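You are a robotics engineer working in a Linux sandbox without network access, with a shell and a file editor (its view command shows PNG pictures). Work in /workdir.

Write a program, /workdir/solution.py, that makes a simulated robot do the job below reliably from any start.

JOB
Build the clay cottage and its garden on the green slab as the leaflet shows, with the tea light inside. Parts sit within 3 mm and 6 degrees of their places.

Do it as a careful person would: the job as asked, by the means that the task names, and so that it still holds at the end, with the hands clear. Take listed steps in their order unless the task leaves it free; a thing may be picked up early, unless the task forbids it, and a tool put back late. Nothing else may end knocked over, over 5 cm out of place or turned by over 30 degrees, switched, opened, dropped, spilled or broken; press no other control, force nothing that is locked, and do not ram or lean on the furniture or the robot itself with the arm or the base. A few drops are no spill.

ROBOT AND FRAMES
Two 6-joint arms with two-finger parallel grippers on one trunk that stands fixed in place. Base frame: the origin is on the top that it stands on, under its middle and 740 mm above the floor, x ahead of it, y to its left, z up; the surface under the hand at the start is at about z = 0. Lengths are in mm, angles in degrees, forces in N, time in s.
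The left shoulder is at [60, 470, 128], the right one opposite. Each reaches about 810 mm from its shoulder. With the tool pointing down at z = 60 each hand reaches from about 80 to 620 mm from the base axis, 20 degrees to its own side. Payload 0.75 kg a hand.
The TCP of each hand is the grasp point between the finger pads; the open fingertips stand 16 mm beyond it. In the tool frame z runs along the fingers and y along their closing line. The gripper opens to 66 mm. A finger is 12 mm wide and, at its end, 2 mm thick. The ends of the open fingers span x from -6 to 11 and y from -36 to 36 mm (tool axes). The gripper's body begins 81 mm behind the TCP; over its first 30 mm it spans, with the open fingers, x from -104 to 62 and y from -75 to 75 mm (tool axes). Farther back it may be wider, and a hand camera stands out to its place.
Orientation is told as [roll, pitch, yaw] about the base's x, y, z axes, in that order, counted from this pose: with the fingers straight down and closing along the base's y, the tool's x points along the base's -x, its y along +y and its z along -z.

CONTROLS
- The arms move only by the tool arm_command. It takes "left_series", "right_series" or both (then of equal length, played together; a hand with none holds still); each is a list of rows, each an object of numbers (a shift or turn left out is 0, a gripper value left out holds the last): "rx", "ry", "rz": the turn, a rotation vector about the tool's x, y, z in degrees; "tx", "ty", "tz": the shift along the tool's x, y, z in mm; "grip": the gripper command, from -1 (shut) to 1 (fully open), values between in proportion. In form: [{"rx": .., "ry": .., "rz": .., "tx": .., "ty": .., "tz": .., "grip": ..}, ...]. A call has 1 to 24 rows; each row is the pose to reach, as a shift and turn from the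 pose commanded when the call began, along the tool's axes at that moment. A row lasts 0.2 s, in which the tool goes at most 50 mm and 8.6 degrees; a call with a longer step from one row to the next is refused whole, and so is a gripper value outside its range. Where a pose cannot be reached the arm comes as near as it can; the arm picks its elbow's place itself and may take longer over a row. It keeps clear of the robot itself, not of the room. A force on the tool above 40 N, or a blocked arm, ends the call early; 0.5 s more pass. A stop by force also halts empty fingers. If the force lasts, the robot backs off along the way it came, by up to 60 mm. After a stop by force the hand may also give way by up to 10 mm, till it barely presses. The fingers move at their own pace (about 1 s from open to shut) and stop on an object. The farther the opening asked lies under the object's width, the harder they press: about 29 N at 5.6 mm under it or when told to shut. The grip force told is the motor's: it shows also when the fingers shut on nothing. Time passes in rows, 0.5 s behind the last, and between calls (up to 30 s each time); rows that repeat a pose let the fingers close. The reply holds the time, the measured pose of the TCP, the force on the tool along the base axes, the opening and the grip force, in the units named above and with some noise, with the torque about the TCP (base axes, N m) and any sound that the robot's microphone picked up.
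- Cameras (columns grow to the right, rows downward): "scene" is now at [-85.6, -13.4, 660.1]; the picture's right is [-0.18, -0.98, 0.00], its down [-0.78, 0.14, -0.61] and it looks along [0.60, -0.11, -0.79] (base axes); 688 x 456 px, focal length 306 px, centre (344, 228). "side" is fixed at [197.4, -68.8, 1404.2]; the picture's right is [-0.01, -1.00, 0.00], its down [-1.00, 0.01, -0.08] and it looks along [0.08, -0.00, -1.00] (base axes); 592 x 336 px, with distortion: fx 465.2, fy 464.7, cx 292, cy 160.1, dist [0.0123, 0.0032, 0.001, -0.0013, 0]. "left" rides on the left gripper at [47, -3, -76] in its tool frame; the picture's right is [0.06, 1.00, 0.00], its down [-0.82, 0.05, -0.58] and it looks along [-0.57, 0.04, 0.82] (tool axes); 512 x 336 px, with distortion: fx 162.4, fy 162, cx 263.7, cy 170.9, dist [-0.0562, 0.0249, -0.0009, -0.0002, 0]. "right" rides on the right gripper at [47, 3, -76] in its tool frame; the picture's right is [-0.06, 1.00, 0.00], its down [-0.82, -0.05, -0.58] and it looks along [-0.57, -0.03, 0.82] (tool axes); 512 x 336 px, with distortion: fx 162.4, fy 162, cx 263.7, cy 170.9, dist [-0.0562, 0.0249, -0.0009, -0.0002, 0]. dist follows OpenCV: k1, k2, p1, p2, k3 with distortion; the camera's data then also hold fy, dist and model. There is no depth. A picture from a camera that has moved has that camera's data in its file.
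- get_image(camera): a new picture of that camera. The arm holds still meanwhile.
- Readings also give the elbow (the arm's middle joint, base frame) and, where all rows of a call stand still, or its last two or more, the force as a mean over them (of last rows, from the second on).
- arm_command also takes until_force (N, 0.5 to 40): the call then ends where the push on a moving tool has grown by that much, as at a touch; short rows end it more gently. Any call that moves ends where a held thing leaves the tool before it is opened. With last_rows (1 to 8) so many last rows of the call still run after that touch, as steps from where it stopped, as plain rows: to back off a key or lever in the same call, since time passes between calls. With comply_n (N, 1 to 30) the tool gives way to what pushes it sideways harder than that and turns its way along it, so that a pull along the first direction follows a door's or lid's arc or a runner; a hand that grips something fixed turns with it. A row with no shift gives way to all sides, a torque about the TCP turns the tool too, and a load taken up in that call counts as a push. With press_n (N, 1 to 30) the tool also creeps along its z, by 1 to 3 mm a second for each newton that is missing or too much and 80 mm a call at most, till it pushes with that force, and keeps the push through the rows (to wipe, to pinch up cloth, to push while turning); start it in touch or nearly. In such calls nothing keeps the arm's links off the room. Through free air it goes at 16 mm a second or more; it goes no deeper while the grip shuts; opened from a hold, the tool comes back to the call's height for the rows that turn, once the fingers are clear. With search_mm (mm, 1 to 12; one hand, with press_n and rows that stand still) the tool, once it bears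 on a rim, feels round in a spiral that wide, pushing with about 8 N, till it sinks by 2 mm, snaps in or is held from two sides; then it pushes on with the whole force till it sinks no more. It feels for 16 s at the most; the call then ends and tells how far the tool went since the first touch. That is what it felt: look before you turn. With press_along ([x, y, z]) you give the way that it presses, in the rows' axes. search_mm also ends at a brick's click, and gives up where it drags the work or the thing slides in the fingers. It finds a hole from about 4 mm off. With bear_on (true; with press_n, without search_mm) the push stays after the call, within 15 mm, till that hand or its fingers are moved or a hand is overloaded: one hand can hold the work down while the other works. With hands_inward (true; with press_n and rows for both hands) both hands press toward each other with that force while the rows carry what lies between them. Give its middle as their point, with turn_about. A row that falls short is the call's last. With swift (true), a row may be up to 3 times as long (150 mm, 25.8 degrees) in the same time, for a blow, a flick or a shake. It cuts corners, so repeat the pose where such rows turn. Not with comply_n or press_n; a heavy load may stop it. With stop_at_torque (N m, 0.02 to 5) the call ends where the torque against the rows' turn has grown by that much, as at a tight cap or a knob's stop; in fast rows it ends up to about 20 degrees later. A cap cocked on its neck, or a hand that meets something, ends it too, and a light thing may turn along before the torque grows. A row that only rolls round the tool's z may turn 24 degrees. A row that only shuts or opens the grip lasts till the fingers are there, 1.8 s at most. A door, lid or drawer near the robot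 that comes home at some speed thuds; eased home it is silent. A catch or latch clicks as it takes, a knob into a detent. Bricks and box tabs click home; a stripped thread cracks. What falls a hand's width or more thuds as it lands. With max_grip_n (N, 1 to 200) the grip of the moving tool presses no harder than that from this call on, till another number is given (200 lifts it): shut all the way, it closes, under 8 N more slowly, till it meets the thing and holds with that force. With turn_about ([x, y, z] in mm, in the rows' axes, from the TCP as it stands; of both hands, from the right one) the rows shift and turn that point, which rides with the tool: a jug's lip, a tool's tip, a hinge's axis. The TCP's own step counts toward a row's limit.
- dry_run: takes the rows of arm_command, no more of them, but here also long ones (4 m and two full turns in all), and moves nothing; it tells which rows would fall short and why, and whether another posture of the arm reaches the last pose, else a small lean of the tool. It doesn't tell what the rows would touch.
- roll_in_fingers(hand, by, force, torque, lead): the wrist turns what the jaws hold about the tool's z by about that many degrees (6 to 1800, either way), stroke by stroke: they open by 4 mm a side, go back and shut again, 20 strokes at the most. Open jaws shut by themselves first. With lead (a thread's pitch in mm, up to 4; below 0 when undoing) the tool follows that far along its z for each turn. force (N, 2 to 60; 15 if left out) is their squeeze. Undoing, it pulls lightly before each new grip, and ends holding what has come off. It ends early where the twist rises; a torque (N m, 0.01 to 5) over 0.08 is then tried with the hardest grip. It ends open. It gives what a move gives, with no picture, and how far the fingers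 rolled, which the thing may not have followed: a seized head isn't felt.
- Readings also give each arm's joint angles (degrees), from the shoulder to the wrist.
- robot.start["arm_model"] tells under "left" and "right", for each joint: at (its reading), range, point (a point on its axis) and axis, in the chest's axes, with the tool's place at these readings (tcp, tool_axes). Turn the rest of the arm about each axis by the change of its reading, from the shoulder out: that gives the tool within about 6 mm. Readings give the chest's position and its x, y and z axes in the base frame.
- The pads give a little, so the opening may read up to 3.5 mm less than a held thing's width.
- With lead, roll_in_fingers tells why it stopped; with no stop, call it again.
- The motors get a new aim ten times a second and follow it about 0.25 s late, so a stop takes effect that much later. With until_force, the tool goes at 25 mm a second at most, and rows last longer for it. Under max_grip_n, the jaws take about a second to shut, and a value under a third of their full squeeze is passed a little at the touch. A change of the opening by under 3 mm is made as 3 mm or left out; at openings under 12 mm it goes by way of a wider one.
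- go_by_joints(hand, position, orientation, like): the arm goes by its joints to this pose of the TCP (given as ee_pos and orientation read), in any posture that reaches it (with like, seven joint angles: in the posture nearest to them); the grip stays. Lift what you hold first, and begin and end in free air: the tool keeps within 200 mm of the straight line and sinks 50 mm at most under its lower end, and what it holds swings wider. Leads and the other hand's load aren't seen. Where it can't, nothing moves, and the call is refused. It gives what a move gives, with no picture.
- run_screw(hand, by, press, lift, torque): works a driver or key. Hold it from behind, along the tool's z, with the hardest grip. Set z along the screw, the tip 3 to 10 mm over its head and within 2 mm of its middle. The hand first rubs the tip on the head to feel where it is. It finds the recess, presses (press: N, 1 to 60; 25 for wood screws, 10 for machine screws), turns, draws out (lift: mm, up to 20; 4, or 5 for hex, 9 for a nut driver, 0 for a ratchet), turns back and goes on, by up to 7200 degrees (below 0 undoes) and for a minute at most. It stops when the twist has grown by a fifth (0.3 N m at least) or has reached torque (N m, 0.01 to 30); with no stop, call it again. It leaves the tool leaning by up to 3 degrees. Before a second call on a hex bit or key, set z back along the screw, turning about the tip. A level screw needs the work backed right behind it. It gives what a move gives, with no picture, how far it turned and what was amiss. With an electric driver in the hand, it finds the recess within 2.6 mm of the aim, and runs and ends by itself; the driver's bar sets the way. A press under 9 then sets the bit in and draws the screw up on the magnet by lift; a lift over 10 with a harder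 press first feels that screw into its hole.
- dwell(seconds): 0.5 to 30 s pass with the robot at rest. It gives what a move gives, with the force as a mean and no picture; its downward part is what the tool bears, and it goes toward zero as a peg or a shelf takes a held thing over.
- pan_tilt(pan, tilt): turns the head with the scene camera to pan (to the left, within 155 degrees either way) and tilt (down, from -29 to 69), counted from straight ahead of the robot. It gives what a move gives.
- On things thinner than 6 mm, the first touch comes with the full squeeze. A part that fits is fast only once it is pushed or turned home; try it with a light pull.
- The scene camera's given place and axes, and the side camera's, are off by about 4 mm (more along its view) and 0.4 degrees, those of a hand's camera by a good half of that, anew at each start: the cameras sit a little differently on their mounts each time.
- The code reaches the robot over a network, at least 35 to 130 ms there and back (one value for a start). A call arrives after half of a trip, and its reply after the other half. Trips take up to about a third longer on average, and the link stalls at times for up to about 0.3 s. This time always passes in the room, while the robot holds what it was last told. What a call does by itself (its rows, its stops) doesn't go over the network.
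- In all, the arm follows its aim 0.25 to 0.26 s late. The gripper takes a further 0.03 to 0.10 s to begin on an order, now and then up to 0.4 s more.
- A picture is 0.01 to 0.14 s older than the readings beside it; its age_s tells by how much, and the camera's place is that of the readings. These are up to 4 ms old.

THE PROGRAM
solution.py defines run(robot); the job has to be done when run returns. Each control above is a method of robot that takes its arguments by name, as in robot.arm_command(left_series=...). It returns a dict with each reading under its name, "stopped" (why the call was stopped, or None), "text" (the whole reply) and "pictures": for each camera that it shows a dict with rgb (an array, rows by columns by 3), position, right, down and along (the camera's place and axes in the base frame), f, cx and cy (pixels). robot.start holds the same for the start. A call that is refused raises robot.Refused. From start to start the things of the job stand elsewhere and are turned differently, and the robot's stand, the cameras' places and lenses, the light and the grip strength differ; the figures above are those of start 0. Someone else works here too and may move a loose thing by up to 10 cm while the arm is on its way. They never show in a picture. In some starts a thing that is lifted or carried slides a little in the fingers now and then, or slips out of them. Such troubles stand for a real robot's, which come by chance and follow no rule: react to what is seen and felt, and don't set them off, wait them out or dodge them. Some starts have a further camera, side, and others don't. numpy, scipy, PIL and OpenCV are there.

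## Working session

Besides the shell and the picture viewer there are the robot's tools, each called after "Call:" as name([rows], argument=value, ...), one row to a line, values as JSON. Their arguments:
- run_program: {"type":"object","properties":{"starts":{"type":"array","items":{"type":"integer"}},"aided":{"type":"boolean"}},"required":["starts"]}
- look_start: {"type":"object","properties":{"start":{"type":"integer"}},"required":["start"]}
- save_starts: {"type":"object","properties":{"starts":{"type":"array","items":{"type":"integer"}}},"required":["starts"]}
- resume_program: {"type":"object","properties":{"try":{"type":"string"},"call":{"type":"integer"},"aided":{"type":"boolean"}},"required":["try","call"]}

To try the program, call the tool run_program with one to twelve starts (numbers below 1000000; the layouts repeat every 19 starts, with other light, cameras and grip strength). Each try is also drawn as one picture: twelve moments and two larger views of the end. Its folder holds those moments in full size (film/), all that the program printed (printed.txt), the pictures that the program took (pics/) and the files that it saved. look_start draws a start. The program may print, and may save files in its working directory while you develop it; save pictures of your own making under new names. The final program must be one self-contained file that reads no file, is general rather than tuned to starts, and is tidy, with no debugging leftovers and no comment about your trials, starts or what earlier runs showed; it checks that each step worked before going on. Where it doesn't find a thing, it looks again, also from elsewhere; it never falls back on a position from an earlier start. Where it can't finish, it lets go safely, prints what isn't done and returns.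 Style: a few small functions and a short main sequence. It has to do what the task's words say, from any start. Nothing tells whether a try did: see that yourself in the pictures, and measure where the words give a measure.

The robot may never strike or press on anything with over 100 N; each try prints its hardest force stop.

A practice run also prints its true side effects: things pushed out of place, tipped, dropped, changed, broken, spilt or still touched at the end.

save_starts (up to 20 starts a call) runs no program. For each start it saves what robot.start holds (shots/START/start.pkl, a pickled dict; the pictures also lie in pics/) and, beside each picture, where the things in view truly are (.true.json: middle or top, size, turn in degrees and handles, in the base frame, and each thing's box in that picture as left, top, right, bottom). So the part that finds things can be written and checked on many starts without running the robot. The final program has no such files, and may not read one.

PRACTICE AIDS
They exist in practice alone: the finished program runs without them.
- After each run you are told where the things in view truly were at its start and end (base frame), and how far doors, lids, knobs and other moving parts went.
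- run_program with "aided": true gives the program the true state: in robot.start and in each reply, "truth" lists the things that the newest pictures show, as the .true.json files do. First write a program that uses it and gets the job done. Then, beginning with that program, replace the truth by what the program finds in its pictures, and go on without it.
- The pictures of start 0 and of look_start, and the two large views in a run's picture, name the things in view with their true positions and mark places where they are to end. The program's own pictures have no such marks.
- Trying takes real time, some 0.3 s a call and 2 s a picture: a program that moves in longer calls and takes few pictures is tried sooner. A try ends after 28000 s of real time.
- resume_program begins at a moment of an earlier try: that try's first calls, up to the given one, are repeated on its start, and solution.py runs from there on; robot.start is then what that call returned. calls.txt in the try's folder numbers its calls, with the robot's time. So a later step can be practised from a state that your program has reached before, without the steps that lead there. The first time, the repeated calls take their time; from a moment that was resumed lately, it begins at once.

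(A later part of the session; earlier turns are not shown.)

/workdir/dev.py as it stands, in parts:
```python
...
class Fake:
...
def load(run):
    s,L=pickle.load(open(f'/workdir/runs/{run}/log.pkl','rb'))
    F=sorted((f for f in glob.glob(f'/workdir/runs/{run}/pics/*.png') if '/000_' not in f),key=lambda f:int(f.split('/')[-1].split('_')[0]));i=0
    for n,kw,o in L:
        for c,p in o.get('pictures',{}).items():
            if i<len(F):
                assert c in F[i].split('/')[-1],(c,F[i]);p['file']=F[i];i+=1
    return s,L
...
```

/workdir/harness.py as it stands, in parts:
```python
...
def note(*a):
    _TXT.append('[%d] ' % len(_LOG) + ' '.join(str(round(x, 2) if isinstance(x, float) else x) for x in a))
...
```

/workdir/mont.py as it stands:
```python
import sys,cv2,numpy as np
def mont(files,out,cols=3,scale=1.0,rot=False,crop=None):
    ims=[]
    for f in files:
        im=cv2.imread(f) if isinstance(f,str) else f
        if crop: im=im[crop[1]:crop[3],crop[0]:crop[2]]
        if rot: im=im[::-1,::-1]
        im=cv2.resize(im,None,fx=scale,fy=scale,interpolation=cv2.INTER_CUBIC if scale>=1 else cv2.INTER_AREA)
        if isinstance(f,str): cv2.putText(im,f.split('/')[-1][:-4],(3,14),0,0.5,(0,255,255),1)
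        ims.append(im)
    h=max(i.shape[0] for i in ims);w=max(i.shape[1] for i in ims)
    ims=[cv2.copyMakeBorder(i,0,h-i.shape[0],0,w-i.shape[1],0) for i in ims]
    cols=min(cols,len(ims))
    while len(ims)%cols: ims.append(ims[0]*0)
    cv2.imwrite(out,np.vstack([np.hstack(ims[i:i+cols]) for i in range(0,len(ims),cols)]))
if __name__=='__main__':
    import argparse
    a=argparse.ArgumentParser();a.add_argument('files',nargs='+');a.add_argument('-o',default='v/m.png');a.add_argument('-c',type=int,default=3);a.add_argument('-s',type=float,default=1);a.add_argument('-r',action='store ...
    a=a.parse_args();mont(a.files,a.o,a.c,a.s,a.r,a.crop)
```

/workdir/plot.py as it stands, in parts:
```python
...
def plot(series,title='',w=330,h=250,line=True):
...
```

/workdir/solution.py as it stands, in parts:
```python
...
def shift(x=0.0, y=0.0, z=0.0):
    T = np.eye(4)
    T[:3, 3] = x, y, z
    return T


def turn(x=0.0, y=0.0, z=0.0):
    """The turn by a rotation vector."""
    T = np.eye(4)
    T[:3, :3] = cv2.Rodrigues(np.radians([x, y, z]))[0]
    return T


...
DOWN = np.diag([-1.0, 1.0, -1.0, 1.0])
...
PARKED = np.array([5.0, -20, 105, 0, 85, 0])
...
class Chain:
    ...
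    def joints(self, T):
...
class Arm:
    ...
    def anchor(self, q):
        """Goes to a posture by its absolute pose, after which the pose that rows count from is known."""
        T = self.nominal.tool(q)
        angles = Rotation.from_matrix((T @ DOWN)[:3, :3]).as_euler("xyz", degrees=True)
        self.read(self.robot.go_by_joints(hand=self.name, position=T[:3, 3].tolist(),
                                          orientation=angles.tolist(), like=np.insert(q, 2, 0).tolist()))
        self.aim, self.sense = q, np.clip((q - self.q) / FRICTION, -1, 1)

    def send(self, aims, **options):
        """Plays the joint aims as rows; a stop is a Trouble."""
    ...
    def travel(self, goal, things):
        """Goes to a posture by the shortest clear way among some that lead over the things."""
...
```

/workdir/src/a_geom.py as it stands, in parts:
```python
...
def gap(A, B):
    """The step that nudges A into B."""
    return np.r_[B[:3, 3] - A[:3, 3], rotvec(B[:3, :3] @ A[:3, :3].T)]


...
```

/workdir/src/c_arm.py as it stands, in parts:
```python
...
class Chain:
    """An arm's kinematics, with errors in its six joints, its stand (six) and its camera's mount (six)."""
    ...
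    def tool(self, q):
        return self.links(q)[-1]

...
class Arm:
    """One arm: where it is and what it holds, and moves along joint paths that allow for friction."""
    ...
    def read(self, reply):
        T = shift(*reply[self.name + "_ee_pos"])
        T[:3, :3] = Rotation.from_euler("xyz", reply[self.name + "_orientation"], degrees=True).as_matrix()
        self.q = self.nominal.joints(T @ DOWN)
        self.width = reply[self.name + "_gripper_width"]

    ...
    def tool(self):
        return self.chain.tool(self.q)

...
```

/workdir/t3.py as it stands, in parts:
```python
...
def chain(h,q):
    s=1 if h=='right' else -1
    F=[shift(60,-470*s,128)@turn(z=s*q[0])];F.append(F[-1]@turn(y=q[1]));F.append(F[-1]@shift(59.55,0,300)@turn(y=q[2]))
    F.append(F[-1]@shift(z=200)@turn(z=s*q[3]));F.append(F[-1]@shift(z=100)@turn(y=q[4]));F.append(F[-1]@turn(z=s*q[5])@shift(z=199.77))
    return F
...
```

View /workdir/v/m.png

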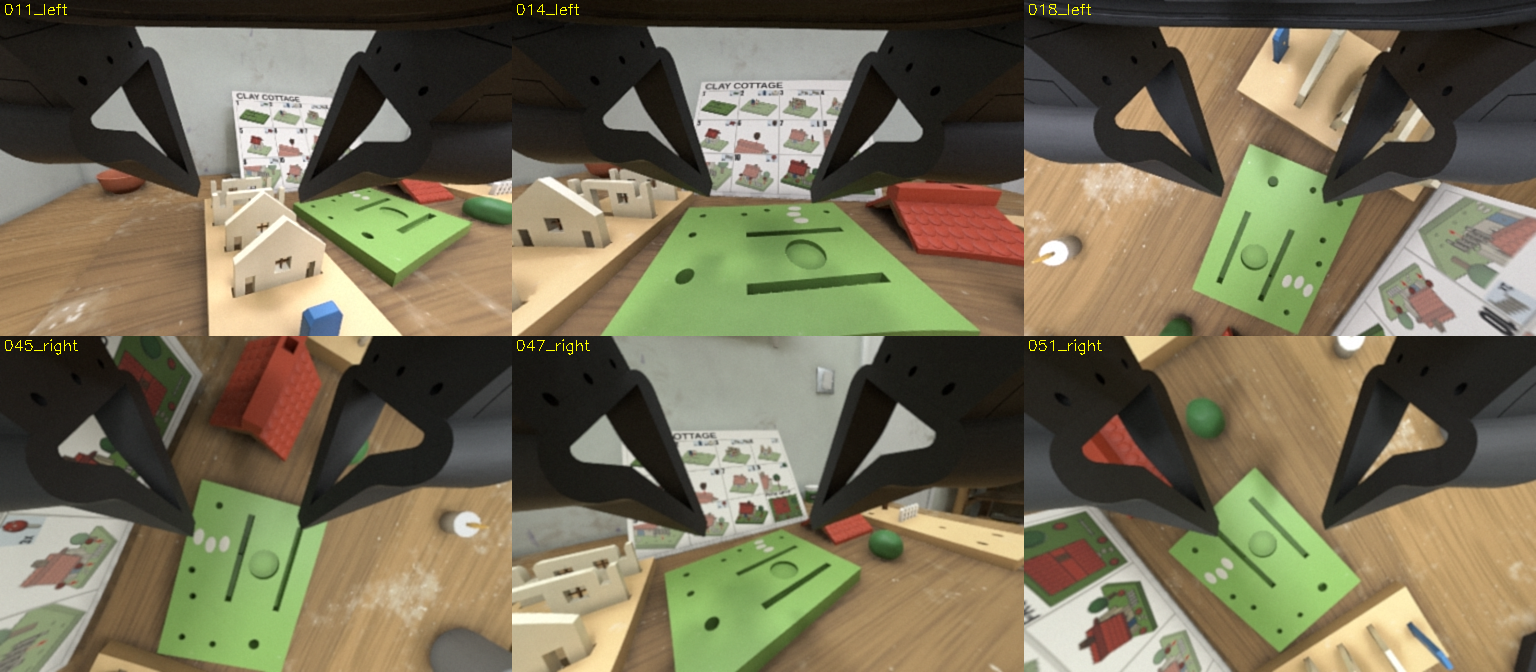

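View /workdir/v/a.png

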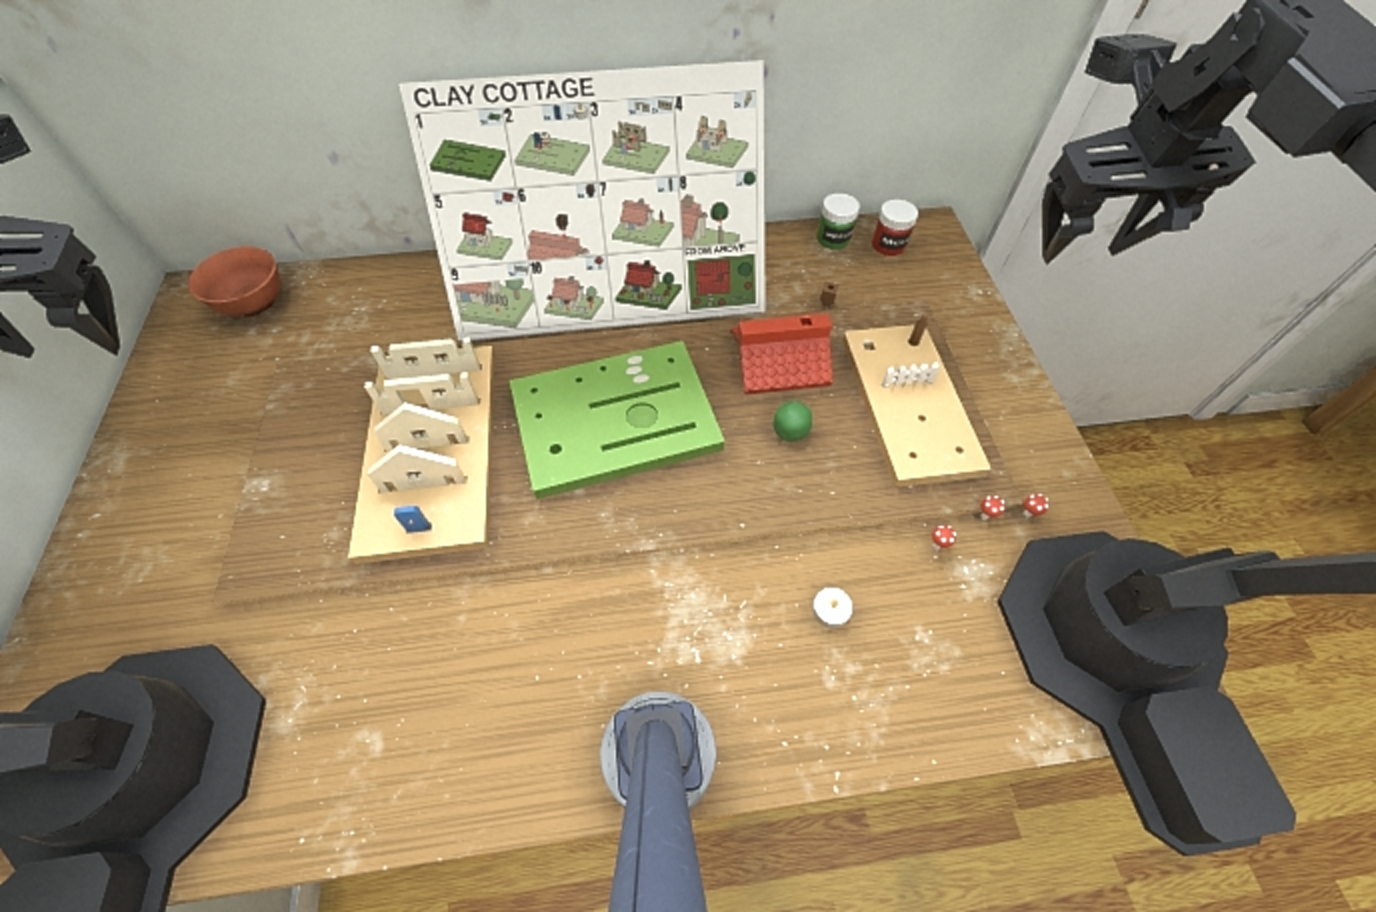

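```bash
cd /workdir && cat x3.py plot.py; time python t8.py
```

```text
def main(robot):
    A={h:Arm(robot,h) for h in ('left','right')}
    LOG.append(dict(kind='start',o={k:v for k,v in robot.start.items() if k!='pictures'}))
    A['left'].go([370,110,170],ori(0,-15,-50));A['right'].go([300,-200,170],ori(0,-10,50))
    q0={h:ik(h,a.p,a.R) for h,a in A.items()}
    def both(dqs,tag):
        kw={}
        for h,a in A.items():
            rows=[]
            for dq in dqs:
                p,R=fk(h,q0[h]+dq)
                d=a.R.T@(p-a.p);rv=Rot.from_matrix(a.R.T@R).as_rotvec(degrees=True)
                rows.append(dict(zip(('tx','ty','tz','rx','ry','rz'),map(float,np.r_[d,rv]))))
            a.p,a.R=p,R;kw[h+'_series']=rows
        o=robot.arm_command(**kw)
        LOG.append(dict(kind='q',tag=tag,q={h:q0[h]+dqs[-1] for h in A},o={k:v for k,v in o.items() if k!='pictures'}))
    sc=np.array([.4,1.5,1,.8,.8,1.]);rng=np.random.default_rng(0)
    t=time.time()
    both([-1.5*sc],'init')
    for k in list(np.arange(-1.4,1.01,.1))+list(np.arange(.9,-1.51,-.1)): both([k*sc],'stair')
    for i in range(30): both([rng.normal(size=6)*sc*1.2],'rand')
    L,R=A['left'],A['right']
    for a,p in ((L,[330,60,90]),(R,[330,-60,90])):
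        back=(a.p,a.R)
        a.go(p,ori(0,25,-60 if a is L else 60),quiet=True)
        for w in (66,50,35,20,8,0): a.send([(a.p,a.R)],grip=w/33-1);a.snap()
        a.grip(66);a.go(*back,quiet=True)
    L.go([280,200,200],ori(0,-55,-90),quiet=True)
    for y in (90,45,0,-45,-90):
        R.go([280,-60,120],ori(0,0,y),quiet=True)
        L.look([280,-60,160],235,80,-90,off=22)
        if y in(90,0):
            L.look([280,-60,130],150,90,-90,off=25)
            L.look([280,-60,160],235,80,-90,off=22)
        R.snap('scene')
    print(t,time.time()-t)
    save()

def run(robot):
    try: main(robot)
    finally: save()
import cv2,numpy as np
COL=[(200,0,0),(0,0,220),(0,150,0),(0,130,220),(160,0,160),(120,120,0),(0,0,0)]
def plot(series,title='',w=330,h=250,line=True):
    im=np.full((h,w,3),255,np.uint8);X=np.concatenate([s[0] for s in series]);Y=np.concatenate([s[1] for s in series])
    x0,x1,y0,y1=X.min(),X.max()+1e-9,Y.min(),Y.max()+1e-9
    f=lambda x,y:(int(35+(x-x0)/(x1-x0)*(w-45)),int(h-15-(y-y0)/(y1-y0)*(h-30)))
    st=10**np.floor(np.log10((y1-y0)/2.5));st*=2 if (y1-y0)/st>12 else 1
    for y in np.arange(np.ceil(y0/st)*st,y1,st):
        cv2.line(im,f(x0,y),f(x1,y),(220,220,220));cv2.putText(im,'%.3g'%round(y,6),(0,f(x0,y)[1]+3),0,.33,(0,0,0))
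    cv2.putText(im,'%.3g'%x0,(30,h-2),0,.33,(0,0,0));cv2.putText(im,'%.3g'%x1,(w-35,h-2),0,.33,(0,0,0));cv2.putText(im,title,(60,11),0,.4,(0,0,0))
    for i,s in enumerate(series):
        p=[f(a,b) for a,b in zip(s[0],s[1])];c=COL[i%7]
        for a in p: cv2.circle(im,a,2,c,-1)
        if (s[2] if len(s)>2 else line): cv2.polylines(im,[np.array(p)],False,c)
    return im
0 [401.  -7.] -96 [371.   0.] do:l0 te:l0r-15 do:l0 ba:l-15 ga:l0 ga:l-25 ro:r-20 ch:r-15 tr:l-45r0 cr:lXXr0 fe:lXXr0 to:l-20r0 to:l0r0 to:l0r-20
1 [361.   0.] -90 [371.   0.] do:l0 te:l0r-10 do:l0 ba:l0 ga:l0 ga:l-15 ro:r-15 ch:r-10 tr:l-40r0 cr:lXXr0 fe:l5r0 to:l-20r0 to:l0r0 to:l0r-15
2 [361.   0.] -90 [371.   0.] do:l0 te:l0r-10 do:l0 ba:l0 ga:l0 ga:l-15 ro:r-15 ch:r-10 tr:l-40r0 cr:lXXr0 fe:l5r0 to:l-20r0 to:l0r0 to:l0r-15
3 [366.  16.] -14 [371.   0.] do:l0 te:l0r-5 do:l0 ba:l0 ga:l0 ga:l0 ro:r-40 ch:r-15 tr:l-5r-20 cr:l-10r-25 fe:lXXr0 to:lXXr-5 to:l-20r0 to:l0r0
4 [385.  11.] 100 [371.   0.] do:l-10 te:l-5r0 do:l-10 ba:l0 ga:l-60 ga:l0 ro:r0 ch:r-10 tr:l0r-20 cr:l0r-25 fe:l0rXX to:l0rXX to:l-15r65 to:l-50r0
5 [311. -50.] -90 [321. -50.] do:l0 te:l0r0 do:l0 ba:l-5 ga:l0 ga:l-30 ro:r0 ch:r0 tr:lXXr0 cr:lXXr0 fe:lXXr0 to:l-25r0 to:l0r0 to:l0r0
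6 [380.  26.] 94 [371.   0.] do:l-10 te:l0r0 do:l-10 ba:l0 ga:l-35 ga:l0 ro:r-5 ch:r-15 tr:l0r-25 cr:l0r-40 fe:l0rXX to:l0rXX to:l-15r65 to:l-50r0
7 [409.  14.] -101 [371.   0.] do:l0 te:l0rXX do:l0 ba:l-10 ga:l0 ga:l-20 ro:r-25 ch:r-20 tr:l-30r0 cr:l-55r0 fe:l0r0 to:l-15r0 to:l0r0 to:l-5r-30
8 [418. -24.] 90 [371.   0.] do:l-30 te:l-15r0 do:l-30 ba:l-15 ga:l-65 ga:l-20 ro:r0 ch:r-10 tr:l0r-20 cr:l0r-15 fe:l-10rXX to:l0rXX to:lXXr-25 to:lXXr0
9 [357. -35.] 107 [321. -50.] do:l-20 te:l-10r0 do:l-20 ba:l15 ga:lXX ga:l-30 ro:r0 ch:r0 tr:l0r0 cr:l0r0 fe:l0rXX to:l0r10 to:l-15r-15 to:l-50r0
10 [354.  18.] -77 [371.   0.] do:l0 te:l0r-10 do:l0 ba:l0 ga:l0 ga:l-10 ro:r-20 ch:r-20 tr:l-45r0 cr:lXXr0 fe:l0r0 to:l-20r0 to:l0r0 to:l0r-10
11 [361.   0.] -90 [371.   0.] do:l0 te:l0r-10 do:l0 ba:l0 ga:l0 ga:l-15 ro:r-15 ch:r-10 tr:l-40r0 cr:lXXr0 fe:l5r0 to:l-20r0 to:l0r0 to:l0r-15
12 [401. -31.] -173 [371. -50.] do:l-25 te:lXXr0 do:l-30 ba:lXX ga:l-35 ga:l-20 ro:r-10 ch:r-5 tr:l-10r0 cr:l-15r0 fe:l0r0 to:l0r0 to:l0r-25 to:l-10rXX
13 [368.  18.] -75 [371.   0.] do:l0 te:l0r-15 do:l0 ba:l0 ga:l0 ga:l-15 ro:r-25 ch:r-20 tr:lXXr0 cr:lXXr0 fe:l5r0 to:l-20r0 to:l0r0 to:l0r-10
14 [378. -58.] -95 [371. -50.] do:l0 te:l-10r0 do:l-10 ba:l-20 ga:l-10 ga:l-40 ro:r-5 ch:r0 tr:lXXr0 cr:lXXr0 fe:lXXr0 to:l-35r0 to:l0r0 to:l0r0
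15 [325.   8.] -63 [321.   0.] do:l0 te:l0r0 do:l0 ba:l0 ga:l0 ga:l0 ro:r-15 ch:r-10 tr:l-10r0 cr:l-15r0 fe:l5r0 to:l-25r0 to:l0r0 to:l0r0
16 [361.   0.] -90 [371.   0.] do:l0 te:l0r-10 do:l0 ba:l0 ga:l0 ga:l-15 ro:r-15 ch:r-10 tr:l-40r0 cr:lXXr0 fe:l5r0 to:l-20r0 to:l0r0 to:l0r-15
17 [404.  17.] -179 [371.   0.] do:l-5 te:l-10r-10 do:l-10 ba:l-30 ga:l-30 ga:l-10 ro:r-25 ch:r-15 tr:l0r0 cr:l0r0 fe:l0r-25 to:l0r0 to:l0rXX to:l-5rXX
18 [363. -51.] -173 [321. -50.] do:l-25 te:l-15r0 do:l-30 ba:lXX ga:l-30 ga:l-20 ro:r0 ch:r0 tr:l-10r0 cr:l-15r0 fe:l0r0 to:l0r0 to:l0r0 to:l-10rXX
real	0m10.015s
user	0m10.059s
sys	0m0.091s
```

```bash
cd /workdir && cat > t15.py <<'E'
from dev import *
ims=[]
for run in ('006_start1','006_start2'):
    L=pickle.load(open(f'runs/{run}/log.pkl','rb'));r=Fake(1);a=Arm(r,'left')
    S=[e for e in L if e.get('tag')=='stair'];Q=[];A=[]
    for e in S: a.read(e['o']);Q.append(a.q);A.append(e['q']['left'])
    Q=np.array(Q);A=np.array(A)
    ims+=[plot([(A[:,j]-A[0,j],Q[:,j]-A[0,j])],f'j{j}',260,260) for j in range(6)]
mont(ims,'v/m.png',6)
E
python t15.py
```

```text
(no output)
```

View /workdir/v/m.png

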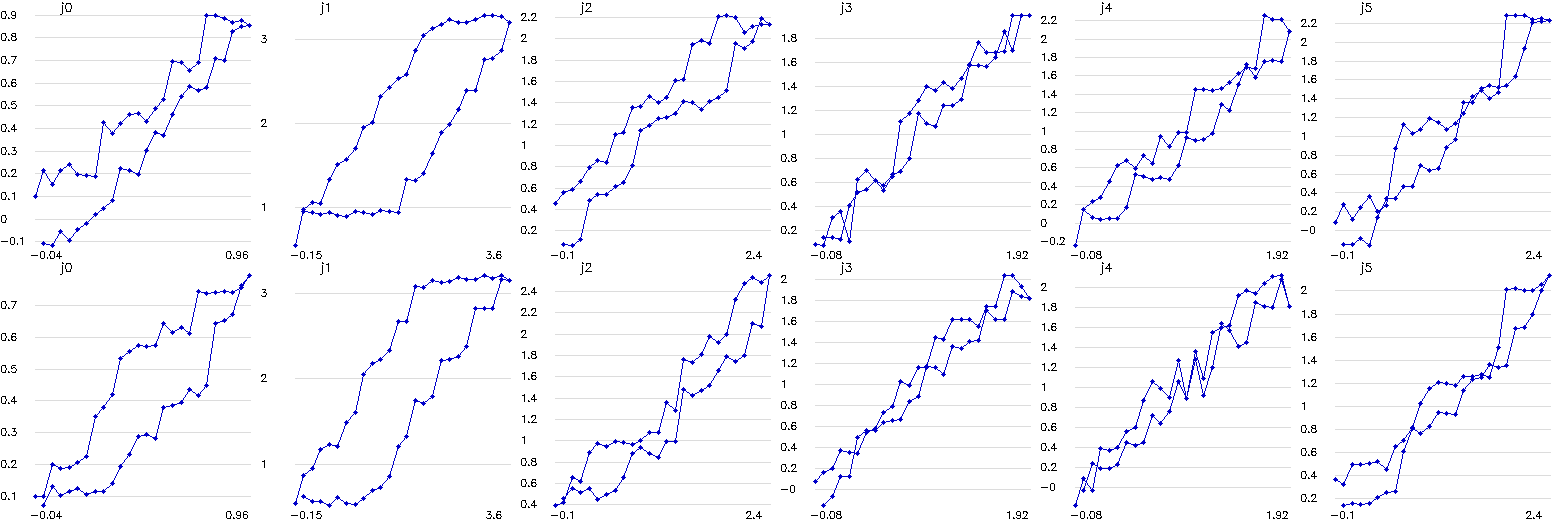

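```bash
cd /workdir && cat > x5.py <<'E'
def run(robot):
    L,R=Arm(robot,'left'),Arm(robot,'right');L.other,R.other=R,L
    for a in (L,R): a.travel(PARKED,[]);a.anchor(PARKED)
    a=L;q0=a.chain.joints(shift(330,40,190)@turn(z=-50)@turn(y=-25)@DOWN);a.travel(q0,[]);note(q0)
    sc=np.array([.4,1,1,1,1,1.])
    for i in range(4): a.send([q0]);note('N',0,*a.q.round(3).astype(str))
    for k in np.arange(0,1.2,.05):
        q=q0+k*sc;b=q-np.array([1,2.5,1.5,1.5,1.5,1.5]);a.send([b,b,b,(b+q)/2,q,q]);note('A',k,*(a.q-q0).round(3).astype(str))
    for k in np.arange(0,1.2,.05):
        q=q0+k*sc;a.send([q-f*np.array([.6,1.5,1,1,1,1]) for f in (1,1,-.8,-.8,.6,-.45,.3,-.2,.1,0)]);note('B',k,*(a.q-q0).round(3).astype(str))
    a.send([q0-2*sc]*2)
    for k in np.arange(0,1.2,.05):
        q=q0+k*sc;a.send([q]);note('C',k,*(a.q-q0).round(3).astype(str))
    for k in np.arange(0,1.2,.1):
        a.send([q+(0,3*k,0,0,0,0)]);note('D',k,*(a.q-q0).round(3).astype(str))
E
cat src/[a-c]_*.py x5.py harness.py > solution.py
```

```text
(no output)
```

Call:
run_program(starts=[1,2], aided=true)

```text
start 1: the program ran to its end; ended at 121 s after 58 calls; force stops 0; side effects: none; picture: runs/009_start1/film.png
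truly, at the start (base frame, mm): green clay garden slab middle [361.0, 0.0, 19.0], turned -90.0 degrees; battery tea light middle [111.0, -113.0, 17.0], turned 173.0 degrees; cottage back wall middle [476.0, 230.0, 46.0], turned -90.0 degrees; cottage doorway wall middle [421.0, 230.0, 46.0], turned -90.0 degrees; blue clay door middle [256.0, 230.0, 42.0], turned -90.0 degrees; cottage gable wall middle [366.0, 230.0, 57.0], turned -90.0 degrees; cottage gable wall middle [311.0, 230.0, 57.0], turned -90.0 degrees; red clay roof middle [456.0, -210.0, 41.0], turned -90.0 degrees; square clay chimney middle [498.0, -341.0, 25.0], turned 131.0 degrees; clay tree trunk middle [446.0, -385.0, 44.0], turned -90.0 degrees; clay tree crown middle [341.0, -200.0, 30.0], turned -90.0 degrees; white clay fence middle [381.0, -355.0, 36.0], turned -90.0 degrees; red clay toadstool middle [231.0, -189.0, 27.0], turned 133.0 degrees; red clay toadstool middle [183.0, -382.0, 18.0], turned 33.0 degrees; red clay toadstool middle [194.0, -287.0, 18.0], turned 105.0 degrees; cottage ware board middle [371.0, 0.0, 5.0], turned -90.0 degrees
truly, at the end (base frame, mm): green clay garden slab middle [361.0, 0.0, 19.0], turned -90.0 degrees; battery tea light middle [111.0, -113.0, 17.0], turned 173.0 degrees; cottage back wall middle [476.0, 230.0, 46.0], turned -90.0 degrees; cottage doorway wall middle [421.0, 230.0, 46.0], turned -90.0 degrees; blue clay door middle [256.0, 230.0, 42.0], turned -90.0 degrees; cottage gable wall middle [366.0, 230.0, 57.0], turned -90.0 degrees; cottage gable wall middle [311.0, 230.0, 57.0], turned -90.0 degrees; red clay roof middle [456.0, -210.0, 41.0], turned -90.0 degrees; square clay chimney middle [498.0, -341.0, 25.0], turned 131.0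 degrees; clay tree trunk middle [446.0, -385.0, 44.0], turned -90.0 degrees; clay tree crown middle [341.0, -200.0, 30.0], turned -90.0 degrees; white clay fence middle [381.0, -355.0, 36.0], turned -90.0 degrees; red clay toadstool middle [231.0, -189.0, 27.0], turned 133.0 degrees; red clay toadstool middle [183.0, -382.0, 18.0], turned 33.0 degrees; red clay toadstool middle [194.0, -287.0, 18.0], turned 105.0 degrees; cottage ware board middle [371.0, 0.0, 5.0], turned -90.0 degrees
self.name + "_series": rows}, **options)
  File "solution.py", line 556, in f
    try: o = getattr(s.r, n)(**kw)
             ~~~~~~~~~~~~~~~^^^^^^
           ~~~~~~~~~~~~^^
Refused: row 1 steps farther than a row can; nothing moved

start 2: the program ran to its end; ended at 125 s after 58 calls; force stops 0; side effects: none; picture: runs/009_start2/film.png
truly, at the start (base frame, mm): green clay garden slab middle [361.0, 0.0, 19.0], turned -90.0 degrees; battery tea light middle [195.0, -28.0, 23.0], turned 31.0 degrees; cottage back wall middle [476.0, 230.0, 46.0], turned -90.0 degrees; cottage doorway wall middle [421.0, 230.0, 46.0], turned -90.0 degrees; blue clay door middle [256.0, 230.0, 42.0], turned -90.0 degrees; cottage gable wall middle [366.0, 230.0, 57.0], turned -90.0 degrees; cottage gable wall middle [311.0, 230.0, 57.0], turned -90.0 degrees; red clay roof middle [456.0, -210.0, 41.0], turned -90.0 degrees; square clay chimney middle [512.0, -384.0, 25.0], turned 18.0 degrees; clay tree trunk middle [446.0, -385.0, 44.0], turned -90.0 degrees; clay tree crown middle [341.0, -200.0, 30.0], turned -90.0 degrees; white clay fence middle [381.0, -355.0, 36.0], turned -90.0 degrees; red clay toadstool middle [249.0, -127.0, 27.0], turned -9.0 degrees;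 red clay toadstool middle [188.0, -256.0, 18.0], turned -130.0 degrees; red clay toadstool middle [228.0, -206.0, 26.0], turned 136.0 degrees; slab rack middle [371.0, 230.0, 18.0], turned -90.0 degrees
truly, at the end (base frame, mm): green clay garden slab middle [361.0, 0.0, 19.0], turned -90.0 degrees; battery tea light middle [195.0, -28.0, 23.0], turned 31.0 degrees; cottage back wall middle [476.0, 230.0, 46.0], turned -90.0 degrees; cottage doorway wall middle [421.0, 230.0, 46.0], turned -90.0 degrees; blue clay door middle [256.0, 230.0, 42.0], turned -90.0 degrees; cottage gable wall middle [366.0, 230.0, 57.0], turned -90.0 degrees; cottage gable wall middle [311.0, 230.0, 57.0], turned -90.0 degrees; red clay roof middle [456.0, -210.0, 41.0], turned -90.0 degrees; square clay chimney middle [512.0, -384.0, 25.0], turned 18.0 degrees; clay tree trunk middle [446.0, -385.0, 44.0], turned -90.0 degrees; clay tree crown middle [341.0, -200.0, 30.0], turned -90.0 degrees; white clay fence middle [381.0, -355.0, 36.0], turned -90.0 degrees; red clay toadstool middle [249.0, -127.0, 27.0], turned -9.0 degrees; red clay toadstool middle [188.0, -256.0, 18.0], turned -130.0 degrees; red clay toadstool middle [228.0, -206.0, 26.0], turned 136.0 degrees; cottage ware board middle [371.0, 0.0, 5.0], turned -90.0 degrees
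self.name + "_series": rows}, **options)
  File "solution.py", line 556, in f
    try: o = getattr(s.r, n)(**kw)
             ~~~~~~~~~~~~~~~^^^^^^
           ~~~~~~~~~~~~^^
Refused: row 1 steps farther than a row can; nothing moved
```

```bash
cd /workdir && cat > t15.py <<'E'
from dev import *
ims=[]
for run in sys.argv[1:]:
    R=[l.split() for l in open(f'runs/{run}/notes.txt') if len(l.split())==9 and l.split()[1] in 'NABCDE']
    D={m:np.array([r[2:] for r in R if r[1]==m],float) for m in 'NABCDE'};print(D['N'])
    ims+=[plot([(D[m][:,0],D[m][:,1+j]) for m in 'ABCDE' if len(D[m])],f'j{j}',260,300) for j in range(6)]
mont(ims,'v/m.png',6)
E
python t15.py 009_start1 009_start2
```

```text
[[ 0.   59.51 13.91 84.23 -4.63 58.76 10.87]
 [ 0.   59.51 13.86 84.29 -4.65 58.65 10.87]
 [ 0.   59.51 13.87 84.24 -4.65 58.69 10.88]
 [ 0.   59.5  13.88 84.21 -4.64 58.71 10.86]]
[[ 0.   59.2  14.31 83.56 -4.33 58.87 10.78]
 [ 0.   59.2  14.29 83.6  -4.34 58.86 10.78]
 [ 0.   59.2  14.29 83.62 -4.34 58.84 10.79]
 [ 0.   59.22 14.28 83.63 -4.34 58.84 10.8 ]]
```

View /workdir/v/m.png

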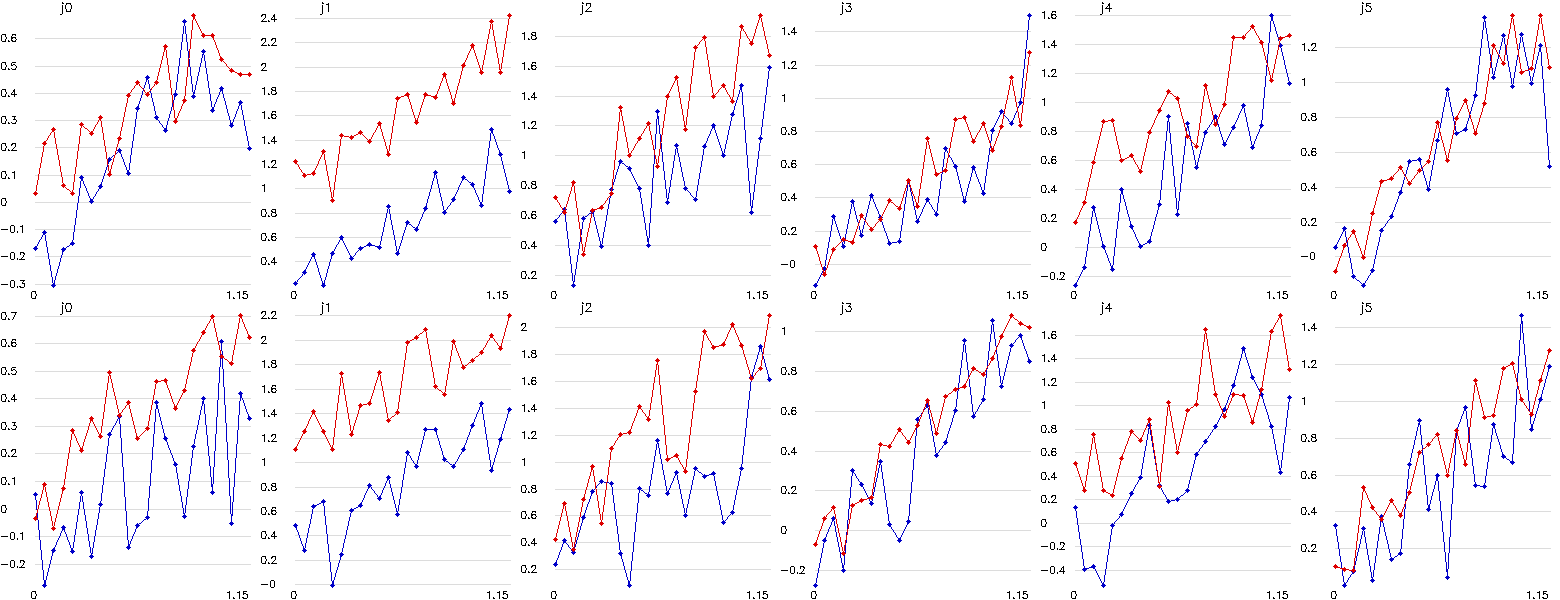

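```bash
cd /workdir && cat > t16.py <<'E'
from dev import *
C=Chain(-1);q0=C.joints(shift(330,40,190)@turn(z=-50)@turn(y=-25)@DOWN);sc=np.array([.4,1,1,1,1,1.]);E=[];EQ=[]
for run in ('009_start1','009_start2'):
    R=[l.split() for l in open(f'runs/{run}/notes.txt') if len(l.split())==9 and l.split()[1] in 'NABCDE']
    for m in 'AB':
        D=np.array([r[2:] for r in R if r[1]==m],float)
        e=np.array([gap(C.tool(q0+d[0]*sc),C.tool(q0+d[1:])) for d in D]);print(m,e.mean(0),e.std(0));E.append(e-e.mean(0));eq=D[:,1:]-D[:,:1]*sc;EQ.append(eq-eq.mean(0))
E=np.vstack(E);print(np.corrcoef(E.T));print(np.corrcoef(np.vstack(EQ).T));print((E[1:]*E[:-1]).mean(0)/E.var(0))
ims=[]
for run in ('006_start1','006_start2'):
    L=pickle.load(open(f'runs/{run}/log.pkl','rb'));r=Fake(1);a=Arm(r,'left')
    S=[e for e in L if e.get('tag')=='stair'];Q=[]
    for e in S: a.read(e['o']);Q.append(gap(C.tool(e['q']['left']),C.tool(a.q)))
    Q=np.array(Q)
    ims+=[plot([(np.arange(len(Q)),Q[:,j])],'xyzXYZ'[j],260,260) for j in range(6)]
mont(ims,'v/m.png',6)
E
python t16.py
```

```text
A [ 0.12  1.1  -3.11  0.4   0.11  0.05] [0.9  0.66 1.26 0.13 0.15 0.11]
B [ -2.27   2.06 -13.96   1.79   1.03  -0.02] [0.82 0.83 1.54 0.12 0.11 0.1 ]
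A [ 1.15  1.18 -3.87  0.45  0.08  0.09] [1.2  1.12 1.65 0.19 0.13 0.14]
B [ -2.48   2.13 -14.49   1.82   1.06  -0.01] [1.16 0.8  1.25 0.16 0.12 0.14]
[[ 1.    0.16 -0.05 -0.12 -0.12  0.34]
 [ 0.16  1.    0.01  0.11  0.13  0.16]
 [-0.05  0.01  1.   -0.4  -0.42 -0.01]
 [-0.12  0.11 -0.4   1.    0.38 -0.14]
 [-0.12  0.13 -0.42  0.38  1.   -0.03]
 [ 0.34  0.16 -0.01 -0.14 -0.03  1.  ]]
[[ 1.   -0.01 -0.06 -0.56  0.13  0.68]
 [-0.01  1.   -0.53 -0.02  0.15 -0.02]
 [-0.06 -0.53  1.    0.08 -0.76  0.04]
 [-0.56 -0.02  0.08  1.   -0.06 -0.71]
 [ 0.13  0.15 -0.76 -0.06  1.   -0.05]
 [ 0.68 -0.02  0.04 -0.71 -0.05  1.  ]]
[ 0.1   0.06  0.15 -0.04  0.1   0.06]
```

View /workdir/v/m.png

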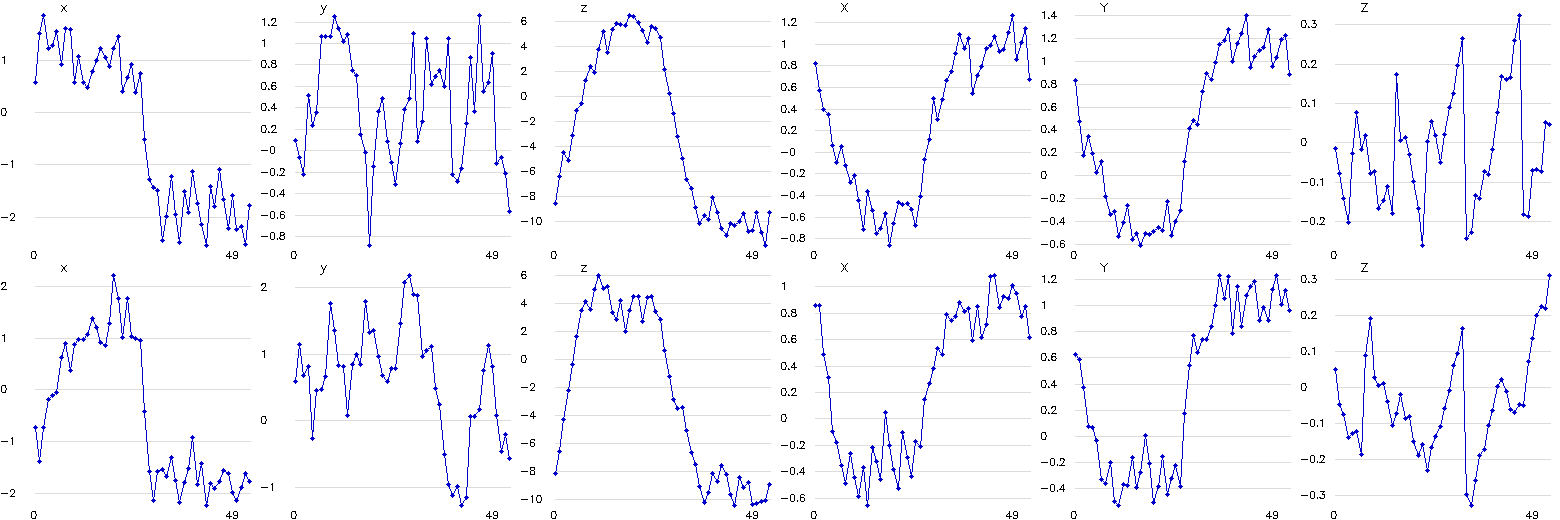

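```bash
cd /workdir && cat > x5.py <<'E'
def run(robot):
    L,R=Arm(robot,'left'),Arm(robot,'right');L.other,R.other=R,L
    for a in (L,R): a.travel(PARKED,[]);a.anchor(PARKED)
    a=L;q0=a.chain.joints(shift(330,40,230)@turn(z=-50)@turn(y=-25)@DOWN);a.travel(q0,[]);note(q0)
    d=np.array([.07,.12,-.17,.05,.05,.05])
    for m,(st,n,N) in zip('ABCDEFG',((.03,1,24),(.3,1,24),(1,1,24),(3,1,20),(.1,10,16),(.5,10,16),(8,1,12))):
        a.travel(q0,[]);q=a.aim+8*d;a.send([q]);qq=q
        for k in range(N):
            a.send([q+st*d*(i+1) for i in range(n)]);q=a.aim;note(m,k,*gap(a.chain.tool(q),a.tool).round(3).astype(str))
E
cat src/[a-c]_*.py x5.py harness.py > solution.py
```

```text
(no output)
```

Call:
run_program(starts=[1], aided=true)

```text
start 1: the program ran to its end; ended at 193 s after 155 calls; force stops 0; side effects: none; picture: runs/010_start1/film.png
truly, at the start (base frame, mm): green clay garden slab middle [361.0, 0.0, 19.0], turned -90.0 degrees; battery tea light middle [111.0, -113.0, 17.0], turned 173.0 degrees; cottage back wall middle [476.0, 230.0, 46.0], turned -90.0 degrees; cottage doorway wall middle [421.0, 230.0, 46.0], turned -90.0 degrees; blue clay door middle [256.0, 230.0, 42.0], turned -90.0 degrees; cottage gable wall middle [366.0, 230.0, 57.0], turned -90.0 degrees; cottage gable wall middle [311.0, 230.0, 57.0], turned -90.0 degrees; red clay roof middle [456.0, -210.0, 41.0], turned -90.0 degrees; square clay chimney middle [498.0, -341.0, 25.0], turned 131.0 degrees; clay tree trunk middle [446.0, -385.0, 44.0], turned -90.0 degrees; clay tree crown middle [341.0, -200.0, 30.0], turned -90.0 degrees; white clay fence middle [381.0, -355.0, 36.0], turned -90.0 degrees; red clay toadstool middle [231.0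, -189.0, 27.0], turned 133.0 degrees; red clay toadstool middle [183.0, -382.0, 18.0], turned 33.0 degrees; red clay toadstool middle [194.0, -287.0, 18.0], turned 105.0 degrees; cottage ware board middle [371.0, 0.0, 5.0], turned -90.0 degrees
truly, at the end (base frame, mm): green clay garden slab middle [361.0, 0.0, 19.0], turned -90.0 degrees; battery tea light middle [111.0, -113.0, 17.0], turned 173.0 degrees; cottage back wall middle [476.0, 230.0, 46.0], turned -90.0 degrees; cottage doorway wall middle [421.0, 230.0, 46.0], turned -90.0 degrees; blue clay door middle [256.0, 230.0, 42.0], turned -90.0 degrees; cottage gable wall middle [366.0, 230.0, 57.0], turned -90.0 degrees; cottage gable wall middle [311.0, 230.0, 57.0], turned -90.0 degrees; red clay roof middle [456.0, -210.0, 41.0], turned -90.0 degrees; square clay chimney middle [498.0, -341.0, 25.0], turned 131.0 degrees; clay tree trunk middle [446.0, -385.0, 44.0], turned -90.0 degrees; clay tree crown middle [341.0, -200.0, 30.0], turned -90.0 degrees; white clay fence middle [381.0, -355.0, 36.0], turned -90.0 degrees; red clay toadstool middle [231.0, -189.0, 27.0], turned 133.0 degrees; red clay toadstool middle [183.0, -382.0, 18.0], turned 33.0 degrees; red clay toadstool middle [194.0, -287.0, 18.0], turned 105.0 degrees; cottage ware board middle [371.0, 0.0, 5.0], turned -90.0 degrees
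```

```bash
cd /workdir && cat > t15.py <<'E'
from dev import *
ims=[]
for run in sys.argv[1:]:
    R=[l.split() for l in open(f'runs/{run}/notes.txt') if len(l.split())==9 and l.split()[1] in 'ABCDEFG']
    for m in 'ABCDEFG':
        D=np.array([r[2:] for r in R if r[1]==m],float);print(m,D.std(0)[1:],np.diff(D,axis=0).std(0)[1:])
        ims+=[plot([(D[:,0],D[:,1+j]-D[:,1+j].mean()) for j in range(3)],m,380,260)]
mont(ims,'v/m.png',4)
E
python t15.py 010_start1
```

```text
A [0.04 0.12 0.44 0.03 0.04 0.01] [0.04 0.05 0.06 0.02 0.02 0.  ]
B [0.44 0.58 0.74 0.1  0.11 0.11] [0.46 0.38 0.47 0.07 0.09 0.11]
C [0.51 0.39 1.39 0.12 0.13 0.14] [0.61 0.45 0.66 0.08 0.12 0.12]
D [0.57 0.44 0.62 0.12 0.08 0.12] [0.77 0.57 0.84 0.14 0.11 0.15]
E [0.68 0.37 1.47 0.22 0.13 0.12] [0.62 0.5  0.73 0.11 0.14 0.13]
F [0.65 0.41 0.42 0.07 0.12 0.15] [0.79 0.76 0.61 0.06 0.15 0.23]
G [0.68 0.52 0.65 0.08 0.14 0.11] [0.85 0.58 0.54 0.1  0.25 0.15]
```

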